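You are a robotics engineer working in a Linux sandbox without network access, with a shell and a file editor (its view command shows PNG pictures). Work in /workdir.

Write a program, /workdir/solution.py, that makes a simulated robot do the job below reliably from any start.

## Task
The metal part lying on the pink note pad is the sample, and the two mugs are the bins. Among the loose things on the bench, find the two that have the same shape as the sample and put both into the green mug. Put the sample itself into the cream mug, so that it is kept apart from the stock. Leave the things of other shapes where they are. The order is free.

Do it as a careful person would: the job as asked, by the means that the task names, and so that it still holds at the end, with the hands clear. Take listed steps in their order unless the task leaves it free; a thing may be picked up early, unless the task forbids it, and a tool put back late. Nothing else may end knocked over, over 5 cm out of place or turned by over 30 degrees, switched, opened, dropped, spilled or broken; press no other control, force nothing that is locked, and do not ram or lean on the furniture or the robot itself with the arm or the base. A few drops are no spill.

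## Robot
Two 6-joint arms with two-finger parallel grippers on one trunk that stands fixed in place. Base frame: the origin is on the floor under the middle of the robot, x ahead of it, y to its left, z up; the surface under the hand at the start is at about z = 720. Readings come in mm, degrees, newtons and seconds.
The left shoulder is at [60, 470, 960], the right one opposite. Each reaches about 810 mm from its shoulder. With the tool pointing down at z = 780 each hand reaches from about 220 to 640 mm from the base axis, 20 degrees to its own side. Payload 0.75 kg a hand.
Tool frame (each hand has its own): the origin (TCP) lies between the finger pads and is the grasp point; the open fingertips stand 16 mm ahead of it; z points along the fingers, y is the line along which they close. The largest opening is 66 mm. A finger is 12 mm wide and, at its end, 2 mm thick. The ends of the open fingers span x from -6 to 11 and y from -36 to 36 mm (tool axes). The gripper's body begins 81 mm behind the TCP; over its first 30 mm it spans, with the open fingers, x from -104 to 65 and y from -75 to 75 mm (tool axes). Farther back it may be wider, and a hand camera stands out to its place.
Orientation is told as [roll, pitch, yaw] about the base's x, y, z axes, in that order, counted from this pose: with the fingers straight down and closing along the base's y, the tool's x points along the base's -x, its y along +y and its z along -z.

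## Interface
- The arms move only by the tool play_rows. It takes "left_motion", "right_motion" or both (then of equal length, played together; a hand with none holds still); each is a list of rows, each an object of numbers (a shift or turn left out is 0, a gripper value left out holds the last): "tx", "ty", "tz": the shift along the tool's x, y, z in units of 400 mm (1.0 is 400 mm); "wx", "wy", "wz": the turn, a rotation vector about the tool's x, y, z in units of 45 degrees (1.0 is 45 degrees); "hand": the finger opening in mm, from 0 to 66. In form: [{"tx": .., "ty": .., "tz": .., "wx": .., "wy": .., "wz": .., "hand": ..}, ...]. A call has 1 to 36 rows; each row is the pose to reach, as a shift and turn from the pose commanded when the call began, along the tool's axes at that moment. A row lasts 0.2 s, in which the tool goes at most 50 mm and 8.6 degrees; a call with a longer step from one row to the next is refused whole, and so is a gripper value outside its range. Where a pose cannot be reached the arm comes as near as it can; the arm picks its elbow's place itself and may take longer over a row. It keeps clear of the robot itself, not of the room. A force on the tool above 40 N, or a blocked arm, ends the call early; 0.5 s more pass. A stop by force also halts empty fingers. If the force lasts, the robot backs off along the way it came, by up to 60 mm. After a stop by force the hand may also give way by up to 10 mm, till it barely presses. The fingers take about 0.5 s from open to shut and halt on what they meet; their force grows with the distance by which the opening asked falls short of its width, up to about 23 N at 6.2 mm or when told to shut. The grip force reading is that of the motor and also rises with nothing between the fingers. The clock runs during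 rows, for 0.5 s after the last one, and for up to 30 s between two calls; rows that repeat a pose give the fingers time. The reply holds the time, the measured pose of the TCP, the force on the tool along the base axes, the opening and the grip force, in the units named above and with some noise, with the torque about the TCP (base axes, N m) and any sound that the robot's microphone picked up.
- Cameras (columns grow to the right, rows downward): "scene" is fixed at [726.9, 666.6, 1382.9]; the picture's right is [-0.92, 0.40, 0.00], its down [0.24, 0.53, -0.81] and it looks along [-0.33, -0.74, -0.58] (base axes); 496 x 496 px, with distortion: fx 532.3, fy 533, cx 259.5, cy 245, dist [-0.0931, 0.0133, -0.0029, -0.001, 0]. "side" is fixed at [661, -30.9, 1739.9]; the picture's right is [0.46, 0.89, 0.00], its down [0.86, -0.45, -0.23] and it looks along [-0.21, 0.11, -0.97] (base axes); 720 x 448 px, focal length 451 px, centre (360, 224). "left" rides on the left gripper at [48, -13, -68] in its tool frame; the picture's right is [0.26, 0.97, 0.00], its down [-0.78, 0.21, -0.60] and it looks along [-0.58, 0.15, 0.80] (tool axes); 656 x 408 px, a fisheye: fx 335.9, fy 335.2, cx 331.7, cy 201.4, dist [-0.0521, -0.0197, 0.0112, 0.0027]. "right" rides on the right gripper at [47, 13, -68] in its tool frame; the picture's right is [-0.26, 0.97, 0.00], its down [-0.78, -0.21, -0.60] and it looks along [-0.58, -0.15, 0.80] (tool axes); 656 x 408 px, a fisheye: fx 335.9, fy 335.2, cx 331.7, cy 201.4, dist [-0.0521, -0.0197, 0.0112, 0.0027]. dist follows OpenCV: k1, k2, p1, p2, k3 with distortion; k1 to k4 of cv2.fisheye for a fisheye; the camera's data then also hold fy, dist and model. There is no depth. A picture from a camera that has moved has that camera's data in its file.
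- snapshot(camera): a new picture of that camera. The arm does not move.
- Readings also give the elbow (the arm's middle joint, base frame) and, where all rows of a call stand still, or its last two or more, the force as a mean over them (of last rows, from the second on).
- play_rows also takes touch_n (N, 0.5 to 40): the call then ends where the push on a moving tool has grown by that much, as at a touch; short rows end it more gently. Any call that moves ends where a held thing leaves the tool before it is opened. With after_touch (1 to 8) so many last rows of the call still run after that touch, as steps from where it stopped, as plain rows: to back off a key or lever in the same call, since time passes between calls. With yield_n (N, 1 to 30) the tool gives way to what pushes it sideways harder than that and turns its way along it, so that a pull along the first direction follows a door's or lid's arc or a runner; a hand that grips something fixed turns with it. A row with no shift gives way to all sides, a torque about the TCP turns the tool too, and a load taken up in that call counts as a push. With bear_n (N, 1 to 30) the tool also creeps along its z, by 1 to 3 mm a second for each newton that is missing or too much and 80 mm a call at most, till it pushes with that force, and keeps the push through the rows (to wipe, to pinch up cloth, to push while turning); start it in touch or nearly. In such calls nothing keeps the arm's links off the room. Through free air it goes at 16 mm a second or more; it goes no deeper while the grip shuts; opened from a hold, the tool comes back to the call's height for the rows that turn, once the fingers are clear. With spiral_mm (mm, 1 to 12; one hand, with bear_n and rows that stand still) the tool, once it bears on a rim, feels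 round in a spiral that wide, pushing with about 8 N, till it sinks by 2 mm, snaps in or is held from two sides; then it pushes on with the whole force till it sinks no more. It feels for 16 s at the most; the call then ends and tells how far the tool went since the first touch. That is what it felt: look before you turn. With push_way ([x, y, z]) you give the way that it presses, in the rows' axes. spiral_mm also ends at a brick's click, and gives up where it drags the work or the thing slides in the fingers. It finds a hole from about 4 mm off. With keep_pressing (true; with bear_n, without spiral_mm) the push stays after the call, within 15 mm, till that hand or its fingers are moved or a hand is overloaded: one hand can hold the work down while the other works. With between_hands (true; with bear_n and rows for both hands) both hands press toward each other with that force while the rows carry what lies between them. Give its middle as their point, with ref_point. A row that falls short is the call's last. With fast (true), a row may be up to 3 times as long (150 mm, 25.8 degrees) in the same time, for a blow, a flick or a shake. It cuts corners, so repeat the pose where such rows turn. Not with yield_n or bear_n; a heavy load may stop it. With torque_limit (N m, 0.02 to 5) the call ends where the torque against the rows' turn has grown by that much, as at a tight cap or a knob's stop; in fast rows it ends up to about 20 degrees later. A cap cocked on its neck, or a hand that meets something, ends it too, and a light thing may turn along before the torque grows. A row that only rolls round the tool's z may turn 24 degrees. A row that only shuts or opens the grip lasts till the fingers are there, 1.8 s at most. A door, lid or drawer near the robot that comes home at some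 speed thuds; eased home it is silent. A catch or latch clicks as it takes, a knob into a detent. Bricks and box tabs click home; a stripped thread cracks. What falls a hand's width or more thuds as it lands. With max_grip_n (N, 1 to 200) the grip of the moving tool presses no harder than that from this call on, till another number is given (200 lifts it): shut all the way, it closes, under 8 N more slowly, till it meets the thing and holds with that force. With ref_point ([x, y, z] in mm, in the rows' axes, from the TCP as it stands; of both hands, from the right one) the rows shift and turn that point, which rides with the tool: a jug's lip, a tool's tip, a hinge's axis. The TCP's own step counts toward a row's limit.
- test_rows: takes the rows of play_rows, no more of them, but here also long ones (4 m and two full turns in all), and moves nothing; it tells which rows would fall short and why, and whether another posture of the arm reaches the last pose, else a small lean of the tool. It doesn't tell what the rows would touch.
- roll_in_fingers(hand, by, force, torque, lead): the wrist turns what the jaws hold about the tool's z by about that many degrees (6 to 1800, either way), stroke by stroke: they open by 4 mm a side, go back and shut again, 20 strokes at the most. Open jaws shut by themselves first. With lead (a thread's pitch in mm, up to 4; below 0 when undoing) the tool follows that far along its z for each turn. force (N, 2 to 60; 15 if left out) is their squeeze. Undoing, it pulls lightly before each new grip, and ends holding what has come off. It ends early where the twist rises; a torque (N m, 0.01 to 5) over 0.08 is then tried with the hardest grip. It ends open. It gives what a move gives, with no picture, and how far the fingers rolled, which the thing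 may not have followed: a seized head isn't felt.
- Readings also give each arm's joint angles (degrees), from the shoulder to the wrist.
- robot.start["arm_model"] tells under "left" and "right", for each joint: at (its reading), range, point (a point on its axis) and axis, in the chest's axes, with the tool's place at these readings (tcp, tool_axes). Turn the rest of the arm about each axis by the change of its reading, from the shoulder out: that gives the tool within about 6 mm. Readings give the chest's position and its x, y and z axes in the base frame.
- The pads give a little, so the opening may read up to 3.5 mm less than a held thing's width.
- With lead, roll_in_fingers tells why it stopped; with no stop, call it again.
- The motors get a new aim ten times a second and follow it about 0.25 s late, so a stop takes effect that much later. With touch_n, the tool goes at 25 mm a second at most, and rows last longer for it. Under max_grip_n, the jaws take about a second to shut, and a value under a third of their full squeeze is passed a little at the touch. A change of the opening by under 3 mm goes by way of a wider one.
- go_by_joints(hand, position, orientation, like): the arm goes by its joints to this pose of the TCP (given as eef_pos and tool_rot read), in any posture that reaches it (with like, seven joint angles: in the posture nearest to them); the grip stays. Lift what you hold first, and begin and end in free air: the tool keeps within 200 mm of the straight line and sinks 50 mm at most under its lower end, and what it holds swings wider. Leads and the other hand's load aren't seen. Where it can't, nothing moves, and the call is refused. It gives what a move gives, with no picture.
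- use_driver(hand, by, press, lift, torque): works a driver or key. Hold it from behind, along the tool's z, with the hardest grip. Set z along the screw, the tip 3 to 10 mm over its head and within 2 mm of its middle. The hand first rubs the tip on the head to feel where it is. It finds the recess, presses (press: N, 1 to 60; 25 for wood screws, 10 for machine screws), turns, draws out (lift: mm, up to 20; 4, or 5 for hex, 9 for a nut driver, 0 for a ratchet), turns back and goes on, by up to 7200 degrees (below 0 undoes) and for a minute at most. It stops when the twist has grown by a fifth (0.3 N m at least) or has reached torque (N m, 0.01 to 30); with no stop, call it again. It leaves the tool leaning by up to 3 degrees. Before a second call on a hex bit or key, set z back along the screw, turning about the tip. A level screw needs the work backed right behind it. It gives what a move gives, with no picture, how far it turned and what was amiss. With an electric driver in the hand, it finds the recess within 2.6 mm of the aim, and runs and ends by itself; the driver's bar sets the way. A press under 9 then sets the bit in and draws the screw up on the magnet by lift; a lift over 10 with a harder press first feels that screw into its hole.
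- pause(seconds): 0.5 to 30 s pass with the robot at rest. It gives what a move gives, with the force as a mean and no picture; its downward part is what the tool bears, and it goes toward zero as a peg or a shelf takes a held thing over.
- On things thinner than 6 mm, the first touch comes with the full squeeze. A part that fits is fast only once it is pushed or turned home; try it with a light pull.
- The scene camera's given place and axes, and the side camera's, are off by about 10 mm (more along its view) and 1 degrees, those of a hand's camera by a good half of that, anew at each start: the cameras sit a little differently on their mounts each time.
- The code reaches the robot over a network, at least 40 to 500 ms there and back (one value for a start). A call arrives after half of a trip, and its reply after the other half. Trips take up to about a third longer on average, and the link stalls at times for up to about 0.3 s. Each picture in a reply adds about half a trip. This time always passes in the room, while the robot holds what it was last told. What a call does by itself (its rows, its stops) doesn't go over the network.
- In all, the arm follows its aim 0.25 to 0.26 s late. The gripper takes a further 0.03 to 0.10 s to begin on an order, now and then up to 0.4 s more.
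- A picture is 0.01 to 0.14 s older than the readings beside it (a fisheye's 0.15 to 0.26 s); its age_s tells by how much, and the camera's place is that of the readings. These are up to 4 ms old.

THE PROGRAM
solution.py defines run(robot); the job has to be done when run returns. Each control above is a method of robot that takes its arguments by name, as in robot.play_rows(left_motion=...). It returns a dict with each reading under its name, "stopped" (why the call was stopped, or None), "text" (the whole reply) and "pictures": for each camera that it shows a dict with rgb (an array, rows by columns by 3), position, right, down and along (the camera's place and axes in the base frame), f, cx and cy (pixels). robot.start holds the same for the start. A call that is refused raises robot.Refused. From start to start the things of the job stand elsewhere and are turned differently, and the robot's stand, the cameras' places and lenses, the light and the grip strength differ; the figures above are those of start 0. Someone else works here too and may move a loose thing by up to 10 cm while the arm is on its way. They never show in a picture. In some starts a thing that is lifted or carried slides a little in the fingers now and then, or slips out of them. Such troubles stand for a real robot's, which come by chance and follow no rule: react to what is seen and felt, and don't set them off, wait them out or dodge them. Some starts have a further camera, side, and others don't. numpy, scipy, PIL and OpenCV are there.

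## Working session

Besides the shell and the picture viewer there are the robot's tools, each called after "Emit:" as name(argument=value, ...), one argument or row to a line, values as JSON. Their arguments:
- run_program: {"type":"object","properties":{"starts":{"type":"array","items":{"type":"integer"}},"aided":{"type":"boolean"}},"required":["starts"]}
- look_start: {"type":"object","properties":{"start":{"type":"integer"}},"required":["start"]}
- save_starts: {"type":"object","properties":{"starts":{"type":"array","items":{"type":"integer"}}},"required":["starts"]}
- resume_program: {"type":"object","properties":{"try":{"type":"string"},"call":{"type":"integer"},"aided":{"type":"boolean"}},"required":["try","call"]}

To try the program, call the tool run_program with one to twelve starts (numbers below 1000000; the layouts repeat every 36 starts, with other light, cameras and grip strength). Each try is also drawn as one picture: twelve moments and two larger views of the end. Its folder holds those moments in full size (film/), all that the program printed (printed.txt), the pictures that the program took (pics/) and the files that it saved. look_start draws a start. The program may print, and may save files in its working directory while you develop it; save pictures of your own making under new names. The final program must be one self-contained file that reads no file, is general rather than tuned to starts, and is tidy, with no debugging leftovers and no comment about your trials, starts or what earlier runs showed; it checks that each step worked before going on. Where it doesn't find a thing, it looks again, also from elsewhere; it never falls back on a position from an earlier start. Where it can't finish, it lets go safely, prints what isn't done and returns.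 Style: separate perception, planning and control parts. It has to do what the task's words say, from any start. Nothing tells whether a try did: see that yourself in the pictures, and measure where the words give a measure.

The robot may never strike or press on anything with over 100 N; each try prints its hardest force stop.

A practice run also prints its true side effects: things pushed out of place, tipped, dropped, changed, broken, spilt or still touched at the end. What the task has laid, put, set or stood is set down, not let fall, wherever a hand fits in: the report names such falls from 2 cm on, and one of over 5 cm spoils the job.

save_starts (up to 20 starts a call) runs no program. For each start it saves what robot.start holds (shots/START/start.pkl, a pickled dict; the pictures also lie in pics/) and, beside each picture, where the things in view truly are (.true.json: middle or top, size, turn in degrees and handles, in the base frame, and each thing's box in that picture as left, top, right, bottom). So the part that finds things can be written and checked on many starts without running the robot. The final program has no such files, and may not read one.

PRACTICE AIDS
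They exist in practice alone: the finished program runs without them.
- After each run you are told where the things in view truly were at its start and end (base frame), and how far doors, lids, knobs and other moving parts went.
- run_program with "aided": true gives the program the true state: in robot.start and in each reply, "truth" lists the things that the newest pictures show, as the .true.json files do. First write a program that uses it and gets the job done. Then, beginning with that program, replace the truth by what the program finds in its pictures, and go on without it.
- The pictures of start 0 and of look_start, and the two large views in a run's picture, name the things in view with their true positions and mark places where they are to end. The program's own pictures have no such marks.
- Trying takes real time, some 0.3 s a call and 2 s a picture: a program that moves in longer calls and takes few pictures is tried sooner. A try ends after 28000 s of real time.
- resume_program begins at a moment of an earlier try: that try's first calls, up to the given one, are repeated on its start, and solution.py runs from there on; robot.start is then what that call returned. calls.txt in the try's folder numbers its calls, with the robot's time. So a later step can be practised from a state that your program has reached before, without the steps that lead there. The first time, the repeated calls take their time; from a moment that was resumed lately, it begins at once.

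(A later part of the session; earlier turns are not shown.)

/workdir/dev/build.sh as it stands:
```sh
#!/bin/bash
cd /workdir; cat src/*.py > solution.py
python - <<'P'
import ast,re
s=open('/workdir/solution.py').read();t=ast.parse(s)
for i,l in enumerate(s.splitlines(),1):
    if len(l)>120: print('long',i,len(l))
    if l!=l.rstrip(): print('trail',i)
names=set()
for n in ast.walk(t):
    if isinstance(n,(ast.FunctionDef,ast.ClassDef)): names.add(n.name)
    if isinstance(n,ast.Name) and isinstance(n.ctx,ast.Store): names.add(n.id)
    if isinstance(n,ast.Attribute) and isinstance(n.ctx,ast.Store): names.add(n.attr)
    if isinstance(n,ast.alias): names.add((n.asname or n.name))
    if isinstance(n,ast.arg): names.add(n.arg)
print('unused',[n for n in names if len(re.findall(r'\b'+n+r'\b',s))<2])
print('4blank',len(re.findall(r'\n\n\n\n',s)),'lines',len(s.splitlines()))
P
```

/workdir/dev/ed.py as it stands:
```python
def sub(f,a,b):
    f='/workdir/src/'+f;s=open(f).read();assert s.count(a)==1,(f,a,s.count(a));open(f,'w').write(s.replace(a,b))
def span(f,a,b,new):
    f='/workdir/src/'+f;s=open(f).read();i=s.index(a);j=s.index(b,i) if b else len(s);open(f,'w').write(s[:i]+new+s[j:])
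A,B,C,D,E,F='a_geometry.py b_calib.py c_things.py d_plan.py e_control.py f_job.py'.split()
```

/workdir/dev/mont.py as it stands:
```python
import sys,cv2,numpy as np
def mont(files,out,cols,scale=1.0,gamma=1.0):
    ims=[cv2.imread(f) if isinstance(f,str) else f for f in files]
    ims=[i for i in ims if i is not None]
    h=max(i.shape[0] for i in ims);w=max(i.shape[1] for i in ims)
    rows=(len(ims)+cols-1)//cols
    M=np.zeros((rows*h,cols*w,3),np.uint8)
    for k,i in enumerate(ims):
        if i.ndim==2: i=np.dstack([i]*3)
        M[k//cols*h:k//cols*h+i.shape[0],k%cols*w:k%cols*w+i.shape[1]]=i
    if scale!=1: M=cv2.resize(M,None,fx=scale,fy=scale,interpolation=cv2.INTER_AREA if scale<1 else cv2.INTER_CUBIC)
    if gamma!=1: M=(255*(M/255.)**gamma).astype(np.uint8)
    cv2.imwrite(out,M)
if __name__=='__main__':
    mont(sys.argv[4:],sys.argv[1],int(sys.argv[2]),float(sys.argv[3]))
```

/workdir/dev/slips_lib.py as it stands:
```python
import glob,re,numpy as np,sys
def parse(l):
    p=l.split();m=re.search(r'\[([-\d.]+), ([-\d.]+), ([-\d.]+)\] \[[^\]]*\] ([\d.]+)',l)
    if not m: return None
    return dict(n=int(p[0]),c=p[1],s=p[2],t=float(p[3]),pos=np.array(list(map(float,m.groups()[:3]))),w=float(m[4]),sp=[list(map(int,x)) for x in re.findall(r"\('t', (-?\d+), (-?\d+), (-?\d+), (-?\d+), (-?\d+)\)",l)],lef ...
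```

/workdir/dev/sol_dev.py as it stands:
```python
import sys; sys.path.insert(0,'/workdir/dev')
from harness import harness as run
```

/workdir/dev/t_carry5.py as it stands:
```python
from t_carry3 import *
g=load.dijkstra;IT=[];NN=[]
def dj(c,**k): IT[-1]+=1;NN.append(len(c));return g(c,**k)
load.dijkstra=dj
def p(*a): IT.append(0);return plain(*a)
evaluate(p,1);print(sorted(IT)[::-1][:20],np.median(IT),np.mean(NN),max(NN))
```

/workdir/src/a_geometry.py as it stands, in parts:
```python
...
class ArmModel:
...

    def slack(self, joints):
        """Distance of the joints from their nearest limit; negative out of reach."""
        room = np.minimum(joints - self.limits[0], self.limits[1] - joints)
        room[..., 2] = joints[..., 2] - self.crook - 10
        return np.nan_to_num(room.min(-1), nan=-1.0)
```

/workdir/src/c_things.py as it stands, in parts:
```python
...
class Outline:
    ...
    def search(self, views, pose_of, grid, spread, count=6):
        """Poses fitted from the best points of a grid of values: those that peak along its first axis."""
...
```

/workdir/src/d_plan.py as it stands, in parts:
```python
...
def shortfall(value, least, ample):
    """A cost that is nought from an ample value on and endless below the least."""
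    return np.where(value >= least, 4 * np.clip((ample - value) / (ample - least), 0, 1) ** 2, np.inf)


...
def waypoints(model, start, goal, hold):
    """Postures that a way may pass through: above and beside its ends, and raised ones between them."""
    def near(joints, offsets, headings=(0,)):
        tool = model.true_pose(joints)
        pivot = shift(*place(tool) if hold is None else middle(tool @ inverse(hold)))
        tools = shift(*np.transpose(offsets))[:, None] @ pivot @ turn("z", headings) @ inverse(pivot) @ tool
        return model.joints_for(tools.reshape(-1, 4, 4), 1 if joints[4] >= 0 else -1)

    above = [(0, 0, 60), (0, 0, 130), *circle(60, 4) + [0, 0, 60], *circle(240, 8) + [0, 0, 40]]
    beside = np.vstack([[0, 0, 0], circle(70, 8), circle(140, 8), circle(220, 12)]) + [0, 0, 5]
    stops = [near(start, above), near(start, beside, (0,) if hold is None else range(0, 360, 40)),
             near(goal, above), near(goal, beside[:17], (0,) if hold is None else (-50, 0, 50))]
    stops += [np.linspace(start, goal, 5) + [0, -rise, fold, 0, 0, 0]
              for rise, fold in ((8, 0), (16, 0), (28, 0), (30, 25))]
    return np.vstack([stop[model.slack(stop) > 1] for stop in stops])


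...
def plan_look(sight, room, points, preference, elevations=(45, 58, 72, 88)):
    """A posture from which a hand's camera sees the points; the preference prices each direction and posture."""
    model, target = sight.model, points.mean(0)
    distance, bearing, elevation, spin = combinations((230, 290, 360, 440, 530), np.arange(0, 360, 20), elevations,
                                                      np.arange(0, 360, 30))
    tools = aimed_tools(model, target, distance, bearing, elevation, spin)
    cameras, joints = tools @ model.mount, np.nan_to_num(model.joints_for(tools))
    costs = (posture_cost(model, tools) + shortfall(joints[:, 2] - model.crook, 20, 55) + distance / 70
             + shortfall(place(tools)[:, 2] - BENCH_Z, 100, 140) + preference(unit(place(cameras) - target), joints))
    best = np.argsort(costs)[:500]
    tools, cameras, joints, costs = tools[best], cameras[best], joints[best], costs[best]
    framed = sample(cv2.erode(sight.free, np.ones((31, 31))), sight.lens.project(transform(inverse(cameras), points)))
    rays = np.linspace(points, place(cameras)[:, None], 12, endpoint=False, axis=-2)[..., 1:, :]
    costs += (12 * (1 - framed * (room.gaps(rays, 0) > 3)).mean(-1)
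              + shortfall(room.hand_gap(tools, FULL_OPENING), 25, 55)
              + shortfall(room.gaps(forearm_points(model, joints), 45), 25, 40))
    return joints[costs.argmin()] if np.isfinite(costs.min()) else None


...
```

```bash
cd /workdir/dev; cat > e1.py <<'E'
from ed import *
sub(A,'''    def slack(self, joints):''','''    def fold(self, joints):
        """How far the elbow is from straight. In a stretched arm, friction reads as a large force on the tool."""
        return joints[..., 2] - self.crook

    def slack(self, joints):''')
sub(A,'room[..., 2] = joints[..., 2] - self.crook - 10','room[..., 2] = self.fold(joints) - 10')
sub(D,'shortfall(joints[:, 2] - model.crook, 20, 55)','shortfall(model.fold(joints), 20, 55)')
sub(D,'stop[model.slack(stop) > 1]','stop[(model.slack(stop) > 1) & (model.fold(stop) > 50)]')
E
cat t_carry3.py | cut -c1-220; cat t_route3.py | cut -c1-200; time python t_carry5.py 2>&1 | tail -5; python e1.py; time python t_carry5.py 2>&1 | tail -5
```

```text
from t_carry import *
import os
def cases2(r):
    out=[];R=Run(r);mk=[t for l in R.L for t in l['truth'] or [] if t['name']=='marker pen'][0]
    Q=transform(shift(*mk['centre'])@turn('z',mk['yaw']),np.linspace([-68,0,0],[68,0,0],24))
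    for c in cases(r): c[3].sheet.points=None;out.append(c[:8]+(np.vstack([c[8],Q]),c[9]))
    return out
if not os.path.exists('carry3.pkl'):
    C=sum([cases2(d[14:]) for d in sorted(glob.glob('/workdir/runs/02[1245]_*'))+['/workdir/runs/014_start27']],[])
    pickle.dump(C,open('carry3.pkl','wb'))
C=pickle.load(open('carry3.pkl','rb'))
def hit(c,S):
    # chance that a spoon falling from each pose touches pencil or marker
    P=c[8];rg=np.random.default_rng(0);n=60
    bowl=place(S@SPOON_BOWL);H=np.maximum(middle(S)[:,2:]-727,0);tilt=np.clip(-S[:,2,:1]/.35,0,1)
    a=bearing_of(-S[:,:3,0])[:,None]+rg.normal(size=n)*(4+.1*H+25*S[:,2,:1]**4)
    back=turn('z',a)[...,:3,0];off=rg.normal(size=(n,3))*(4+.12*H)[...,None];sk=rg.random(n)*H*tilt
    pts=np.linspace(bowl[:,None]+off-20*back,bowl[:,None]+off+back*(116+sk)[...,None],16,axis=2)
    d=length((pts[...,None,:]-P[::2])[...,:2]).min(-1);blocked=np.zeros(d.shape,bool)
    for m in c[4].values(): blocked|=length((pts-m.rim)[...,:2])<30
    return ((d<14)&~np.maximum.accumulate(blocked,-1)).any(-1).mean(-1)
def risk(c,route,j):
    S=c[2].true_pose(postures_along([j]+route,12))@inverse(c[7]);ds=length(np.diff(middle(S),axis=0));p=hit(c,S)[1:]
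    return p@(ds*(np.cumsum(ds)<200))/2,p@ds/3,ds.sum()
def evaluate(plan,show=0,every=1):
    out=[];T=[];N=[];K=[]
    for c in C[::every]:
        r,n,M,B,mugs,col,tool,h,P,sp=c
        if col=='cream' and n%4: continue
        room=Room(B,mugs.values());j=M.joints_for(lift_off(room,sp)[-1]@tool)
        t=time.time();route=plan(M,room,mugs[col],h,j);
        if route is None: continue
        T.append(time.time()-t);out.append(risk(c,route,j));N.append(len(route));K.append((c,[j]+route))
    out=np.array(out);print(len(out),out.mean(0),'stops %.1f t %.1f %.1f'%(np.mean(N),np.mean(T),max(T)))
    o=np.argsort(-out[:,1]);print([(K[i][0][0][1:3]+'_'+K[i][0][0][9:],K[i][0][1],*out[i].astype(int).tolist()) for i in o[:8]])
    if show:
        ims=[]
        for i in o[:8]:
            c,st=K[i];B=c[3];im=cv2.cvtColor(np.clip(B.clearance*4,0,255).astype(np.uint8),8);S=c[2].true_pose(postures_along(st,8))@inverse(c[7])
            for s,p in zip(transform(S,SPOON_SPHERES[::2,:3]),hit(c,S)): u=B.sheet.cells(s).astype(int);cv2.line(im,u[0].tolist(),u[-1].tolist(),(0,int(200*(1-min(1,2*p))),255));cv2.circle(im,u[-1].tolist(),2,(255,0,0))
            for u in B.sheet.cells(c[8]).astype(int): cv2.circle(im,u.tolist(),1,(0,255,0))
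            for m in c[4].values(): cv2.circle(im,B.sheet.cells(m.rim).astype(int).tolist(),20,(255,0,255))
            ims.append(im[150:500,:330])
        cv2.imwrite('m1.png',np.vstack([np.hstack(ims[:4]),np.hstack(ims[4:])]))
    return out
def plain(M,room,mug,h,j):
    I=plan_insertion(M,room,mug,h,j)
    return plan_route(M,room,j,M.joints_for(OVER_MUG@I.tool,I.bend),6,h) if np.isfinite(I.cost) else None
if __name__=='__main__': evaluate(plain,1)
from t_carry3 import *
src=open('d_plan_before_carry.py').read();old=dict(vars(load));exec(src[src.index('def postures_along'):src.index('def aimed_tools')],old)
rg=np.random.default_rng(0);res=[];runs={}
for c in C: runs[c[0]]=c
for r,c in list(runs.items())[::2]:
    R=Run(r);B=c[3];mugs=c[4];cur={s:rest_posture(R.M[s]) for s in SIDES};jobs=[]
    for l in R.L[18:]:
        s=l['side'];o=SIDES[1-SIDES.index(s)]
        jobs+=[(s,cur[s],l['joints'],rest_posture(R.M[o]),l['width']),(s,l['joints'],rest_posture(R.M[s]),rest_posture(R.M[o]),66)];cur[s]=l['joints']
    for k in R.calls:
        if k[0]=='measure_hold':
            l=R.L[k[1][0]];s=l['side'];o=SIDES[1-SIDES.index(s)];T=k[2]
            while not isinstance(T,np.ndarray): T=T[0]
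            q=R.M[o].joints_for(T)
            if R.M[o].slack(q)<0: continue
            jobs+=[(s,rest_posture(R.M[s]),l['joints'],q,66),(o,q,rest_posture(R.M[o]),l['joints'],66)]
    P={s:[l['joints'] for l in R.L if l['side']==s] for s in SIDES};jobs=[]
    for _ in range(60):
        s=SIDES[rg.integers(2)];o=SIDES[1-SIDES.index(s)];a,b,q=[P[k][rg.integers(len(P[k]))] for k in(s,s,o)];room=Room(B,mugs.values(),[arm_spheres(R.M[o],q)])
        if room.hand_gap(R.M[s].true_pose(np.array([a,b])),66).min()>5: jobs.append((s,a,b,q,66))
    for s,a,b,q,w in jobs:
        o=SIDES[1-SIDES.index(s)];room=Room(B,mugs.values(),[arm_spheres(R.M[o],q)]);row=[]
        for f in (old['plan_route'],plan_route):
            t=time.time();rt=f(R.M[s],room,a,b,w);row+=[len(rt or []),time.time()-t,length(np.diff(place(R.M[s].forward(postures_along([a]+rt,8))),axis=0)).sum() if rt else 0]
        res.append(row)
res=np.array(res);print(len(res),'old',np.bincount(res[:,0].astype(int)),'new',np.bincount(res[:,3].astype(int)),res.max(0),res[res[:,0]>1].mean(0))
print(res[(res[:,0]==0)|(res[:,3]==0)])
90 [  0.8   1.8 407.7] stops 3.0 t 0.5 1.0
[('21_117', 194, 5, 9, 378), ('22_119', 162, 2, 8, 519), ('21_113', 118, 5, 8, 380), ('21_111', 120, 0, 8, 569), ('21_114', 189, 1, 8, 413), ('24_133', 168, 11, 7, 511), ('22_122', 132, 0, 7, 381), ('22_121', 164, 1, 6, 483)]
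[110, 58, 50, 32, 31, 28, 27, 26, 25, 23, 23, 23, 20, 19, 17, 16, 15, 15, 12, 11] 4.0 182.52713178294573 254
90 [  0.9   2.  404.3] stops 3.1 t 0.4 0.8
[('24_132', 161, 8, 10, 501), ('25_141', 294, 0, 10, 524), ('21_117', 194, 5, 9, 378), ('22_119', 162, 2, 8, 519), ('22_119', 117, 2, 8, 569), ('21_113', 118, 5, 8, 380), ('21_111', 120, 0, 8, 569), ('21_114', 189, 1, 8, 413)]
[104, 50, 39, 26, 22, 20, 20, 18, 17, 16, 16, 15, 15, 15, 15, 13, 13, 12, 11, 11] 4.0 160.93489583333334 241
real	0m51.475s
user	0m48.376s
sys	0m3.633s

real	0m40.139s
user	0m38.430s
sys	0m2.377s
```

```bash
cd /workdir; dev/build.sh; cp solution.py dev/sol_v3.py; md5sum solution.py
```

```text
unused []
4blank 0 lines 2029
c500fc16cd2ca228532231344b1d4ef2  solution.py
```

Emit:
run_program(
  starts=[1045,1017,1018,1019,1020,1021,1022,1023,1024],
)

```text
start 1045: the program ran to its end; ended at 337 s after 242 calls; force stops 0; side effects: none; picture: runs/033_start1045/film.png
truly, at the start (base frame, mm): teaspoon middle [319.0, 224.0, 727.0], turned -179.0 degrees; mug middle [547.0, 196.0, 767.0], turned -169.0 degrees; teaspoon middle [281.0, -8.0, 727.0], turned 9.0 degrees; teaspoon middle [495.0, -170.0, 736.0], turned -90.0 degrees; mug middle [632.0, -131.0, 767.0], turned 11.0 degrees; usb stick middle [345.0, -120.0, 724.0], turned -90.0 degrees; sticky notes middle [495.0, -170.0, 725.0], turned -90.0 degrees; pencil middle [360.0, 150.0, 724.0], turned -5.0 degrees; room key middle [415.0, 70.0, 721.0], turned -90.0 degrees; marker pen middle [400.0, 340.0, 729.0], turned -10.0 degrees; right bench drawer middle [444.0, -199.0, 593.0], slid to 0.0 (shut 0.0, open 360.0)
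truly, at the end (base frame, mm): teaspoon middle [587.0, 193.0, 792.0], turned 153.0 degrees; mug middle [547.0, 196.0, 767.0], turned -169.0 degrees; teaspoon middle [575.0, 186.0, 788.0], turned 131.0 degrees; teaspoon middle [628.0, -115.0, 792.0], turned -126.0 degrees; mug middle [632.0, -131.0, 767.0], turned 11.0 degrees; marker pen middle [400.0, 340.0, 729.0], turned -10.0 degrees
truly, parts that move: right bench drawer slides from 0 (shut) to 360 (open) mm: 0 at the start, 0 to 0 on the way, 0 at the end; left bench drawer slides from 0 (shut) to 360 (open) mm: 0 at the start, 0 to 0 on the way, 0 at the end
Setback: the first matching spoon is no longer under the hand.
Setback: the left arm stopped: stopped in row 6 (left hand): the held thing left the tool; the commanded pose is now the measured one.
Done: the sample into the cream mug.
Done: the first matching spoon into the green mug.
Done: the second matching spoon into the green mug.

start 1017: the program ran to its end; ended at 438 s after 284 calls; force stops 0; side effects: none; picture: runs/033_start1017/film.png
truly, at the start (base frame, mm): teaspoon middle [399.0, 265.0, 727.0], turned -22.0 degrees; mug middle [455.0, 119.0, 767.0], turned -95.0 degrees; teaspoon middle [227.0, 57.0, 727.0], turned 53.0 degrees; teaspoon middle [395.0, -170.0, 736.0], turned -90.0 degrees; mug middle [602.0, -40.0, 767.0], turned -122.0 degrees; sticky notes middle [395.0, -170.0, 725.0], turned -90.0 degrees; usb stick middle [245.0, -120.0, 724.0], turned -90.0 degrees; pencil middle [260.0, 150.0, 724.0], turned -5.0 degrees; room key middle [315.0, 70.0, 721.0], turned -90.0 degrees; marker pen middle [300.0, 340.0, 729.0], turned -10.0 degrees
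truly, at the end (base frame, mm): teaspoon middle [464.0, 114.0, 792.0], turned 139.0 degrees; mug middle [455.0, 119.0, 767.0], turned -95.0 degrees; teaspoon middle [479.0, 146.0, 793.0], turned -162.0 degrees; teaspoon middle [620.0, -6.0, 791.0], turned -112.0 degrees; mug middle [602.0, -40.0, 767.0], turned -122.0 degrees; marker pen middle [300.0, 340.0, 729.0], turned -10.0 degrees
truly, parts that move: right lamp switch turns from -7 (shut) to 7 (open) degrees: 7 at the start, 7 to 7 on the way, 7 at the end; left lamp switch turns from -7 (shut) to 7 (open) degrees: -7 at the start, -7 to -7 on the way, -7 at the end; fan speed dial turns from 0 (shut) to 240 (open) degrees: 0 at the start, 0 to 0 on the way, 0 at the end
Setback: the first matching spoon is no longer under the hand.
Setback: the left arm stopped: stopped (left hand): the held thing left the tool; the commanded pose is now the measured one.
Done: the sample into the cream mug.
Done: the first matching spoon into the green mug.
Done: the second matching spoon into the green mug.

start 1018: the program ran to its end; ended at 331 s after 235 calls; force stops 0; side effects: none; picture: runs/033_start1018/film.png
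truly, at the start (base frame, mm): teaspoon middle [386.0, 231.0, 727.0], turned 19.0 degrees; mug middle [567.0, 275.0, 767.0], turned 160.0 degrees; teaspoon middle [305.0, -12.0, 727.0], turned -49.0 degrees; teaspoon middle [495.0, -170.0, 736.0], turned -90.0 degrees; mug middle [606.0, -48.0, 767.0], turned 23.0 degrees; usb stick middle [345.0, -120.0, 724.0], turned -90.0 degrees; room key middle [415.0, 70.0, 721.0], turned -90.0 degrees; sticky notes middle [495.0, -170.0, 725.0], turned -90.0 degrees; pencil middle [360.0, 150.0, 724.0], turned -5.0 degrees; marker pen middle [400.0, 340.0, 729.0], turned -10.0 degrees; right bench drawer middle [444.0, -199.0, 593.0], slid to 0.0 (shut 0.0, open 360.0)
truly, at the end (base frame, mm): teaspoon middle [597.0, 250.0, 791.0], turned 137.0 degrees; mug middle [567.0, 275.0, 767.0], turned 160.0 degrees; teaspoon middle [595.0, 257.0, 790.0], turned 129.0 degrees; teaspoon middle [602.0, -36.0, 791.0], turned -136.0 degrees; mug middle [606.0, -48.0, 767.0], turned 23.0 degrees; marker pen middle [400.0, 340.0, 729.0], turned -10.0 degrees
truly, parts that move: right bench drawer slides from 0 (shut) to 360 (open) mm: 0 at the start, 0 to 0 on the way, 0 at the end; left bench drawer slides from 0 (shut) to 360 (open) mm: 0 at the start, 0 to 0 on the way, 0 at the end
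Setback: the first matching spoon is no longer under the hand.
Done: the sample into the cream mug.
Done: the first matching spoon into the green mug.
Done: the second matching spoon into the green mug.

start 1019: the program ran to its end; ended at 300 s after 223 calls; force stops 0; side effects: none; picture: runs/033_start1019/film.png
truly, at the start (base frame, mm): teaspoon middle [306.0, 217.0, 727.0], turned -14.0 degrees; mug middle [492.0, 165.0, 767.0], turned -24.0 degrees; teaspoon middle [273.0, -34.0, 727.0], turned 111.0 degrees; teaspoon middle [445.0, -220.0, 736.0], turned -90.0 degrees; mug middle [539.0, -101.0, 767.0], turned -74.0 degrees; usb stick middle [295.0, -170.0, 724.0], turned -90.0 degrees; room key middle [365.0, 20.0, 721.0], turned -90.0 degrees; sticky notes middle [445.0, -220.0, 725.0], turned -90.0 degrees; pencil middle [310.0, 100.0, 724.0], turned -5.0 degrees; marker pen middle [350.0, 290.0, 729.0], turned -10.0 degrees; right bench drawer middle [394.0, -249.0, 593.0], slid to 0.0 (shut 0.0, open 360.0)
truly, at the end (base frame, mm): teaspoon middle [492.0, 168.0, 788.0], turned 173.0 degrees; mug middle [492.0, 165.0, 767.0], turned -24.0 degrees; teaspoon middle [496.0, 173.0, 790.0], turned -179.0 degrees; teaspoon middle [588.0, -112.0, 792.0], turned -129.0 degrees; mug middle [580.0, -149.0, 767.0], turned -72.0 degrees; marker pen middle [350.0, 290.0, 729.0], turned -10.0 degrees
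truly, parts that move: right bench drawer slides from 0 (shut) to 360 (open) mm: 0 at the start, 0 to 0 on the way, 0 at the end; left bench drawer slides from 0 (shut) to 360 (open) mm: 0 at the start, 0 to 0 on the way, 0 at the end
Done: the sample into the cream mug.
Done: the first matching spoon into the green mug.
Done: the second matching spoon into the green mug.

start 1020: the program ran to its end; ended at 378 s after 218 calls; force stops 0; side effects: none; picture: runs/033_start1020/film.png
truly, at the start (base frame, mm): teaspoon middle [266.0, 79.0, 727.0], turned -150.0 degrees; mug middle [492.0, 62.0, 767.0], turned 37.0 degrees; teaspoon middle [347.0, -165.0, 727.0], turned -167.0 degrees; teaspoon middle [445.0, -320.0, 736.0], turned -90.0 degrees; mug middle [519.0, -101.0, 767.0], turned -42.0 degrees; pencil middle [310.0, 0.0, 724.0], turned -5.0 degrees; usb stick middle [295.0, -270.0, 724.0], turned -90.0 degrees; marker pen middle [350.0, 190.0, 729.0], turned -10.0 degrees; room key middle [365.0, -80.0, 721.0], turned -90.0 degrees; sticky notes middle [445.0, -320.0, 725.0], turned -90.0 degrees; front left coiled white cable wide plug middle [656.0, 89.0, 735.0], turned 36.0 degrees; coiled ivory cable small plug middle [668.0, 4.0, 732.0], turned -163.0 degrees; front left coiled white cable middle [676.0, 88.0, 727.0]; front left coiled white cable small plug middle [680.0, 111.0, 734.0], turned 56.0 degrees; coiled ivory cable middle [687.0, 26.0, 727.0]
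truly, at the end (base frame, mm): teaspoon middle [501.0, 47.0, 791.0], turned 165.0 degrees; mug middle [492.0, 62.0, 767.0], turned 37.0 degrees; teaspoon middle [494.0, 54.0, 788.0], turned -171.0 degrees; teaspoon middle [518.0, -71.0, 790.0], turned -119.0 degrees; mug middle [519.0, -101.0, 767.0], turned -42.0 degrees; sticky notes middle [452.0, -319.0, 725.0], turned -91.0 degrees; usb stick middle [295.0, -270.0, 724.0], turned -90.0 degrees; marker pen middle [350.0, 190.0, 729.0], turned -10.0 degrees
truly, parts that move: left bench drawer slides from 0 (shut) to 360 (open) mm: 0 at the start, 0 to 0 on the way, 0 at the end; right bench drawer slides from 0 (shut) to 360 (open) mm: 0 at the start, 0 to 0 on the way, 0 at the end
Setback: the first matching spoon is no longer under the hand.
Done: the sample into the cream mug.
Done: the first matching spoon into the green mug.
Done: the second matching spoon into the green mug.

start 1021: the program ran to its end; ended at 462 s after 260 calls; force stops 0; side effects: none; picture: runs/033_start1021/film.png
truly, at the start (base frame, mm): teaspoon middle [274.0, 243.0, 727.0], turned 36.0 degrees; mug middle [533.0, 295.0, 767.0], turned 24.0 degrees; teaspoon middle [297.0, -56.0, 727.0], turned -3.0 degrees; teaspoon middle [445.0, -170.0, 736.0], turned -90.0 degrees; mug middle [637.0, -105.0, 767.0], turned 50.0 degrees; usb stick middle [295.0, -120.0, 724.0], turned -90.0 degrees; sticky notes middle [445.0, -170.0, 725.0], turned -90.0 degrees; room key middle [365.0, 70.0, 721.0], turned -90.0 degrees; pencil middle [310.0, 150.0, 724.0], turned -5.0 degrees; marker pen middle [350.0, 340.0, 729.0], turned -10.0 degrees; front left coiled white cable wide plug middle [656.0,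 239.0, 735.0], turned 36.0 degrees
truly, at the end (base frame, mm): teaspoon middle [531.0, 269.0, 792.0], turned 139.0 degrees; mug middle [533.0, 295.0, 767.0], turned 24.0 degrees; teaspoon middle [533.0, 277.0, 789.0], turned 153.0 degrees; teaspoon middle [640.0, -101.0, 791.0], turned -125.0 degrees; mug middle [637.0, -105.0, 767.0], turned 50.0 degrees; marker pen middle [350.0, 340.0, 729.0], turned -10.0 degrees
truly, parts that move: left bench drawer slides from 0 (shut) to 360 (open) mm: 0 at the start, 0 to 0 on the way, 0 at the end; right bench drawer slides from 0 (shut) to 360 (open) mm: 0 at the start, 0 to 0 on the way, 0 at the end; right lamp switch turns from -7 (shut) to 7 (open) degrees: 7 at the start, 7 to 7 on the way, 7 at the end; left lamp switch turns from -7 (shut) to 7 (open) degrees: -7 at the start, -7 to -7 on the way, -7 at the end
Setback: the second matching spoon is no longer under the hand.
Done: the sample into the cream mug.
Done: the first matching spoon into the green mug.
Done: the second matching spoon into the green mug.

start 1022: the program ran to its end; ended at 390 s after 234 calls; force stops 0; side effects: none; picture: runs/033_start1022/film.png
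truly, at the start (base frame, mm): teaspoon middle [333.0, 209.0, 727.0], turned -96.0 degrees; mug middle [629.0, 220.0, 767.0], turned 172.0 degrees; teaspoon middle [471.0, -36.0, 727.0], turned -14.0 degrees; teaspoon middle [545.0, -220.0, 736.0], turned -90.0 degrees; mug middle [624.0, 22.0, 767.0], turned -18.0 degrees; usb stick middle [395.0, -170.0, 724.0], turned -90.0 degrees; pencil middle [410.0, 100.0, 724.0], turned -5.0 degrees; room key middle [465.0, 20.0, 721.0], turned -90.0 degrees; sticky notes middle [545.0, -220.0, 725.0], turned -90.0 degrees; marker pen middle [450.0, 290.0, 729.0], turned -10.0 degrees
truly, at the end (base frame, mm): teaspoon middle [651.0, 205.0, 786.0], turned 126.0 degrees; mug middle [629.0, 220.0, 767.0], turned 172.0 degrees; teaspoon middle [666.0, 205.0, 791.0], turned 155.0 degrees; teaspoon middle [618.0, 48.0, 792.0], turned -120.0 degrees; mug middle [624.0, 22.0, 767.0], turned -18.0 degrees; marker pen middle [450.0, 290.0, 729.0], turned -10.0 degrees
truly, parts that move: left bench drawer slides from 0 (shut) to 360 (open) mm: 0 at the start, 0 to 0 on the way, 0 at the end; right bench drawer slides from 0 (shut) to 360 (open) mm: 0 at the start, 0 to 0 on the way, 0 at the end
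Setback: the first matching spoon is no longer under the hand.
Done: the sample into the cream mug.
Done: the first matching spoon into the green mug.
Done: the second matching spoon into the green mug.

start 1023: the program ran to its end; ended at 510 s after 315 calls; force stops 0; side effects: none; picture: runs/033_start1023/film.png
truly, at the start (base frame, mm): teaspoon middle [470.0, 193.0, 727.0], turned -170.0 degrees; mug middle [508.0, 57.0, 767.0], turned 135.0 degrees; teaspoon middle [356.0, -96.0, 727.0], turned -166.0 degrees; teaspoon middle [445.0, -220.0, 736.0], turned -90.0 degrees; mug middle [661.0, -106.0, 767.0], turned 70.0 degrees; sticky notes middle [445.0, -220.0, 725.0], turned -90.0 degrees; usb stick middle [295.0, -170.0, 724.0], turned -90.0 degrees; pencil middle [310.0, 100.0, 724.0], turned -5.0 degrees; room key middle [365.0, 20.0, 721.0], turned -90.0 degrees; marker pen middle [350.0, 290.0, 729.0], turned -10.0 degrees
truly, at the end (base frame, mm): teaspoon middle [541.0, 38.0, 787.0], turned -159.0 degrees; mug middle [508.0, 57.0, 767.0], turned 135.0 degrees; teaspoon middle [532.0, 47.0, 790.0], turned 179.0 degrees; teaspoon middle [665.0, -100.0, 793.0], turned -109.0 degrees; mug middle [661.0, -106.0, 767.0], turned 70.0 degrees; marker pen middle [350.0, 290.0, 729.0], turned -10.0 degrees; sticky notes middle [445.0, -220.0, 725.0], turned -90.0 degrees
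truly, parts that move: left bench drawer slides from 0 (shut) to 360 (open) mm: 0 at the start, 0 to 0 on the way, 0 at the end; right bench drawer slides from 0 (shut) to 360 (open) mm: 0 at the start, 0 to 0 on the way, 0 at the end; fan speed dial turns from 0 (shut) to 240 (open) degrees: 0 at the start, 0 to 0 on the way, 0 at the end; right lamp switch turns from -7 (shut) to 7 (open) degrees: 7 at the start, 7 to 7 on the way, 7 at the end; left lamp switch turns from -7 (shut) to 7 (open) degrees: -7 at the start, -7 to -7 on the way, -7 at the end
Setback: the first matching spoon is no longer under the hand.
Setback: the left fingers stand 1.5 mm apart, which is no spoon's handle.
Setback: the left arm stopped: stopped in row 6 (left hand): the held thing left the tool; the commanded pose is now the measured one.
Setback: the left arm stopped: stopped (left hand): the held thing left the tool; the commanded pose is now the measured one.
Setback: the right fingers stand 0.0 mm apart, which is no spoon's handle.
While recovering: the right arm stopped: stopped in row 1 (right hand): the held thing left the tool; the commanded pose is now the measured one.
Done: the sample into the cream mug.
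Done: the first matching spoon into the green mug.
Done: the second matching spoon into the green mug.

start 1024: the program ran to its end; ended at 563 s after 368 calls; force stops 0; side effects: none; picture: runs/033_start1024/film.png
truly, at the start (base frame, mm): teaspoon middle [490.0, 203.0, 727.0], turned -94.0 degrees; mug middle [533.0, 23.0, 767.0], turned -73.0 degrees; teaspoon middle [280.0, -17.0, 727.0], turned -112.0 degrees; teaspoon middle [445.0, -220.0, 736.0], turned -90.0 degrees; mug middle [611.0, -141.0, 767.0], turned -137.0 degrees; usb stick middle [295.0, -170.0, 724.0], turned -90.0 degrees; sticky notes middle [445.0, -220.0, 725.0], turned -90.0 degrees; pencil middle [310.0, 100.0, 724.0], turned -5.0 degrees; room key middle [365.0, 20.0, 721.0], turned -90.0 degrees; marker pen middle [350.0, 290.0, 729.0], turned -10.0 degrees
truly, at the end (base frame, mm): teaspoon middle [540.0, 32.0, 787.0], turned 164.0 degrees; mug middle [533.0, 23.0, 767.0], turned -73.0 degrees; teaspoon middle [547.0, 46.0, 790.0], turned -169.0 degrees; teaspoon middle [637.0, -111.0, 791.0], turned -139.0 degrees; mug middle [611.0, -141.0, 767.0], turned -137.0 degrees; marker pen middle [350.0, 290.0, 729.0], turned -10.0 degrees
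truly, parts that move: left bench drawer slides from 0 (shut) to 360 (open) mm: 0 at the start, 0 to 0 on the way, 0 at the end; right bench drawer slides from 0 (shut) to 360 (open) mm: 0 at the start, 0 to 0 on the way, 0 at the end; right lamp switch turns from -7 (shut) to 7 (open) degrees: 7 at the start, 7 to 7 on the way, 7 at the end
Setback: the first matching spoon is no longer under the hand.
Setback: the left fingers stand 1.6 mm apart, which is no spoon's handle.
Setback: the left fingers stand 1.8 mm apart, which is no spoon's handle.
Done: the sample into the cream mug.
Done: the first matching spoon into the green mug.
Done: the second matching spoon into the green mug.
```

```bash
cd /workdir/dev; cat > under.py <<'E'
import sys,glob,re,cv2,numpy as np
from mont import mont
ims=[]
for d in sorted(glob.glob('/workdir/runs/%03d_*'%int(sys.argv[1]))):
    C=[l.split()[3] for l in open(d+'/calls.txt')];s=''.join({'go_by_joints':'g','pause':'p','snapshot':'s','play_rows':'r'}[c] for c in C)
    P=sorted(glob.glob(d+'/pics/*.png'));P=P[len(P)-s.count('s'):]
    for m in re.finditer(r'rg+psrrrg',s):
        k=s[:m.end()].count('s')-1
        n=re.search(r'rg+psrrrr',s[m.end():]);k2=s[:m.end()+n.end()].count('s')-1
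        for kk in (k,k2):
            im=cv2.imread(P[kk])[:330,90:570];im=(255*(im/255.)**.6).astype(np.uint8);cv2.putText(im,d[-4:]+(' missed' if kk==k else ' next'),(5,25),0,.8,(0,255,255),2);ims.append(im)
mont(ims,'/tmp/m.png',4,.6)
E
python under.py 33
```

```text
(no output)
```

View /tmp/m.png

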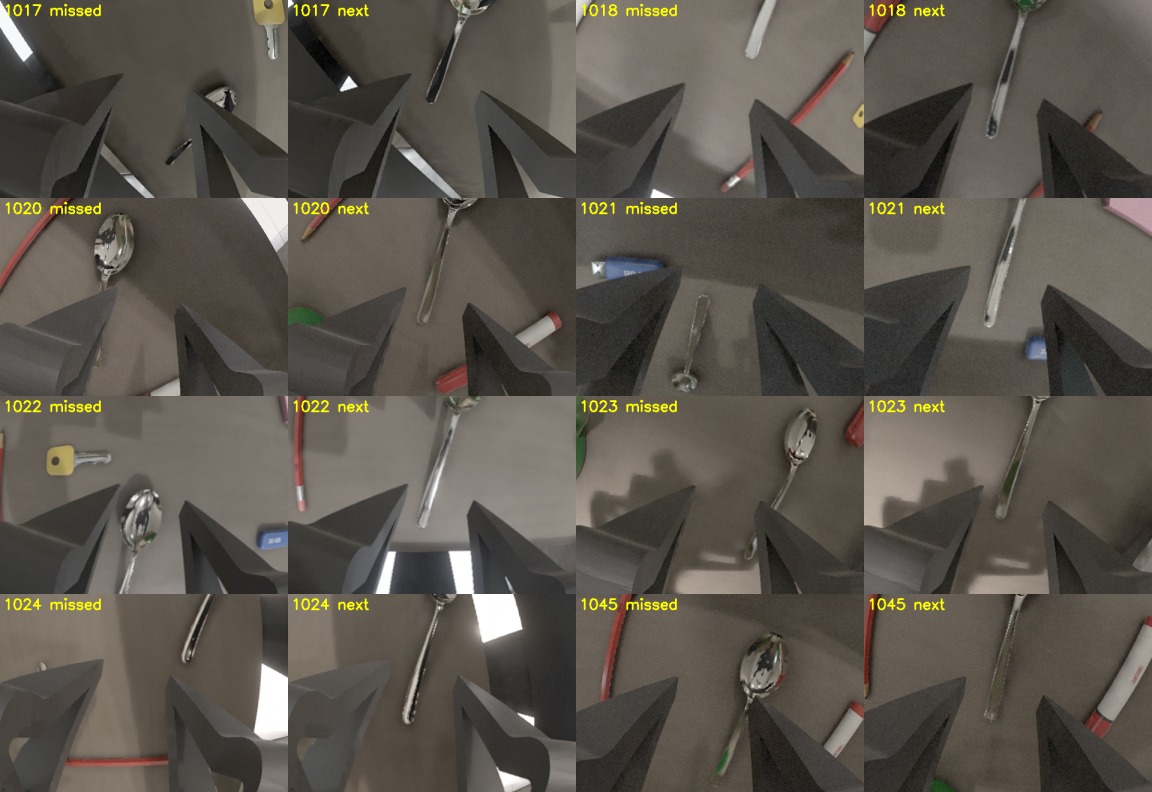

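```bash
cd /workdir/dev; cat > cow.py <<'E'
import glob,re,sys,numpy as np,collections
from slips_lib import parse
out=collections.defaultdict(list)
for f in sorted(glob.glob('../runs/*/spy.txt')):
    if int(f[8:11])<int(sys.argv[1]): continue
    prev=None;ev=[];W={'left':66,'right':66};last=-9
    for l in open(f):
        x=parse(l)
        T=[(m[0],*map(int,m[1:])) for m in re.findall(r"\('([mt])', (-?\d+), (-?\d+), (-?\d+)",l)]
        if not x or len(T)!=5: continue
        if min(x['w'],*W.values())<25: last=x['n']
        W[x['s']]=x['w']
        if prev and x['n']-last>1:
            for a,b in zip(prev,T):
                d=np.hypot(a[1]-b[1],a[2]-b[2])
                if d>20: ev.append('%s%d@%d'%(a[0],d,x['pos'][2]))
        prev=T
    out[f[8:11]].append(f[17:-8]+':'+','.join(ev))
for k,v in out.items(): print(k,*v)
E
python cow.py 19; cp sol_dev.py ../solution.py
```

```text
019 109: 33:t75@784
020 28: 35:
021 110: 111: 112: 113: 114: 115: 116:t91@784 117:
022 116: 118:t57@784 119: 120: 121: 122: 123: 124: 125: 126:t66@784
023 127: 135:
024 128:t53@784 129: 130: 131: 132: 133:m25@852 134:t79@784 136:
025 133: 137:t67@782 138: 139: 140: 141: 142: 143:t60@777
026 112: 126: 134:t40@782,t27@781 137: 144: 145: 17: 19:t21@865 20: 27:
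027 146:m81@858 147:t52@801 148: 149: 150:t72@784 151:t82@782 152:t59@785,t33@785 153:t56@781 154: 155: 156: 157:
028 149: 152: 158: 159: 160: 161: 162:t74@781 163:
029 164: 165: 166:
```

Emit:
run_program(
  starts=[1018,1020,1022],
  aided=true,
)

```text
start 1018: the program ran to its end; ended at 303 s after 207 calls; force stops 0; side effects: none; picture: runs/034_start1018/film.png
truly, at the start (base frame, mm): teaspoon middle [386.0, 231.0, 727.0], turned 19.0 degrees; mug middle [567.0, 275.0, 767.0], turned 160.0 degrees; teaspoon middle [305.0, -12.0, 727.0], turned -49.0 degrees; teaspoon middle [495.0, -170.0, 736.0], turned -90.0 degrees; mug middle [606.0, -48.0, 767.0], turned 23.0 degrees; usb stick middle [345.0, -120.0, 724.0], turned -90.0 degrees; room key middle [415.0, 70.0, 721.0], turned -90.0 degrees; sticky notes middle [495.0, -170.0, 725.0], turned -90.0 degrees; pencil middle [360.0, 150.0, 724.0], turned -5.0 degrees; marker pen middle [400.0, 340.0, 729.0], turned -10.0 degrees; right bench drawer middle [444.0, -199.0, 593.0], slid to 0.0 (shut 0.0, open 360.0)
truly, at the end (base frame, mm): teaspoon middle [593.0, 252.0, 790.0], turned 122.0 degrees; mug middle [567.0, 275.0, 767.0], turned 160.0 degrees; teaspoon middle [593.0, 264.0, 785.0], turned 127.0 degrees; teaspoon middle [600.0, -39.0, 790.0], turned -127.0 degrees; mug middle [606.0, -48.0, 767.0], turned 23.0 degrees; marker pen middle [400.0, 340.0, 729.0], turned -10.0 degrees
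truly, parts that move: right bench drawer slides from 0 (shut) to 360 (open) mm: 0 at the start, 0 to 0 on the way, 0 at the end; left bench drawer slides from 0 (shut) to 360 (open) mm: 0 at the start, 0 to 0 on the way, 0 at the end

start 1020: the program ran to its end; ended at 359 s after 204 calls; force stops 0; side effects: none; picture: runs/034_start1020/film.png
truly, at the start (base frame, mm): teaspoon middle [266.0, 79.0, 727.0], turned -150.0 degrees; mug middle [492.0, 62.0, 767.0], turned 37.0 degrees; teaspoon middle [347.0, -165.0, 727.0], turned -167.0 degrees; teaspoon middle [445.0, -320.0, 736.0], turned -90.0 degrees; mug middle [519.0, -101.0, 767.0], turned -42.0 degrees; pencil middle [310.0, 0.0, 724.0], turned -5.0 degrees; usb stick middle [295.0, -270.0, 724.0], turned -90.0 degrees; marker pen middle [350.0, 190.0, 729.0], turned -10.0 degrees; room key middle [365.0, -80.0, 721.0], turned -90.0 degrees; sticky notes middle [445.0, -320.0, 725.0], turned -90.0 degrees; front left coiled white cable wide plug middle [656.0, 89.0, 735.0], turned 36.0 degrees; coiled ivory cable small plug middle [668.0, 4.0, 732.0], turned -163.0 degrees; front left coiled white cable middle [676.0, 88.0, 727.0]; front left coiled white cable small plug middle [680.0, 111.0, 734.0], turned 56.0 degrees; coiled ivory cable middle [687.0, 26.0, 727.0]
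truly, at the end (base frame, mm): teaspoon middle [499.0, 47.0, 790.0], turned 169.0 degrees; mug middle [492.0, 62.0, 767.0], turned 37.0 degrees; teaspoon middle [491.0, 61.0, 788.0], turned -150.0 degrees; teaspoon middle [518.0, -71.0, 791.0], turned -141.0 degrees; mug middle [519.0, -101.0, 767.0], turned -42.0 degrees; sticky notes middle [453.0, -319.0, 725.0], turned -91.0 degrees; usb stick middle [295.0, -270.0, 724.0], turned -90.0 degrees; marker pen middle [350.0, 190.0, 729.0], turned -10.0 degrees
truly, parts that move: left bench drawer slides from 0 (shut) to 360 (open) mm: 0 at the start, 0 to 0 on the way, 0 at the end; right bench drawer slides from 0 (shut) to 360 (open) mm: 0 at the start, 0 to 0 on the way, 0 at the end

start 1022: the program ran to its end; ended at 361 s after 214 calls; force stops 0; side effects: none; picture: runs/034_start1022/film.png
truly, at the start (base frame, mm): teaspoon middle [333.0, 209.0, 727.0], turned -96.0 degrees; mug middle [629.0, 220.0, 767.0], turned 172.0 degrees; teaspoon middle [471.0, -36.0, 727.0], turned -14.0 degrees; teaspoon middle [545.0, -220.0, 736.0], turned -90.0 degrees; mug middle [624.0, 22.0, 767.0], turned -18.0 degrees; usb stick middle [395.0, -170.0, 724.0], turned -90.0 degrees; pencil middle [410.0, 100.0, 724.0], turned -5.0 degrees; room key middle [465.0, 20.0, 721.0], turned -90.0 degrees; sticky notes middle [545.0, -220.0, 725.0], turned -90.0 degrees; marker pen middle [450.0, 290.0, 729.0], turned -10.0 degrees
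truly, at the end (base frame, mm): teaspoon middle [661.0, 206.0, 789.0], turned 140.0 degrees; mug middle [629.0, 220.0, 767.0], turned 172.0 degrees; teaspoon middle [659.0, 199.0, 791.0], turned 126.0 degrees; teaspoon middle [621.0, 47.0, 793.0], turned -132.0 degrees; mug middle [624.0, 22.0, 767.0], turned -18.0 degrees; marker pen middle [450.0, 290.0, 729.0], turned -10.0 degrees
truly, parts that move: left bench drawer slides from 0 (shut) to 360 (open) mm: 0 at the start, 0 to 0 on the way, 0 at the end; right bench drawer slides from 0 (shut) to 360 (open) mm: 0 at the start, 0 to 0 on the way, 0 at the end
```

```bash
cd /workdir; dev/build.sh; md5sum solution.py
```

```text
unused []
4blank 0 lines 2029
c500fc16cd2ca228532231344b1d4ef2  solution.py
```

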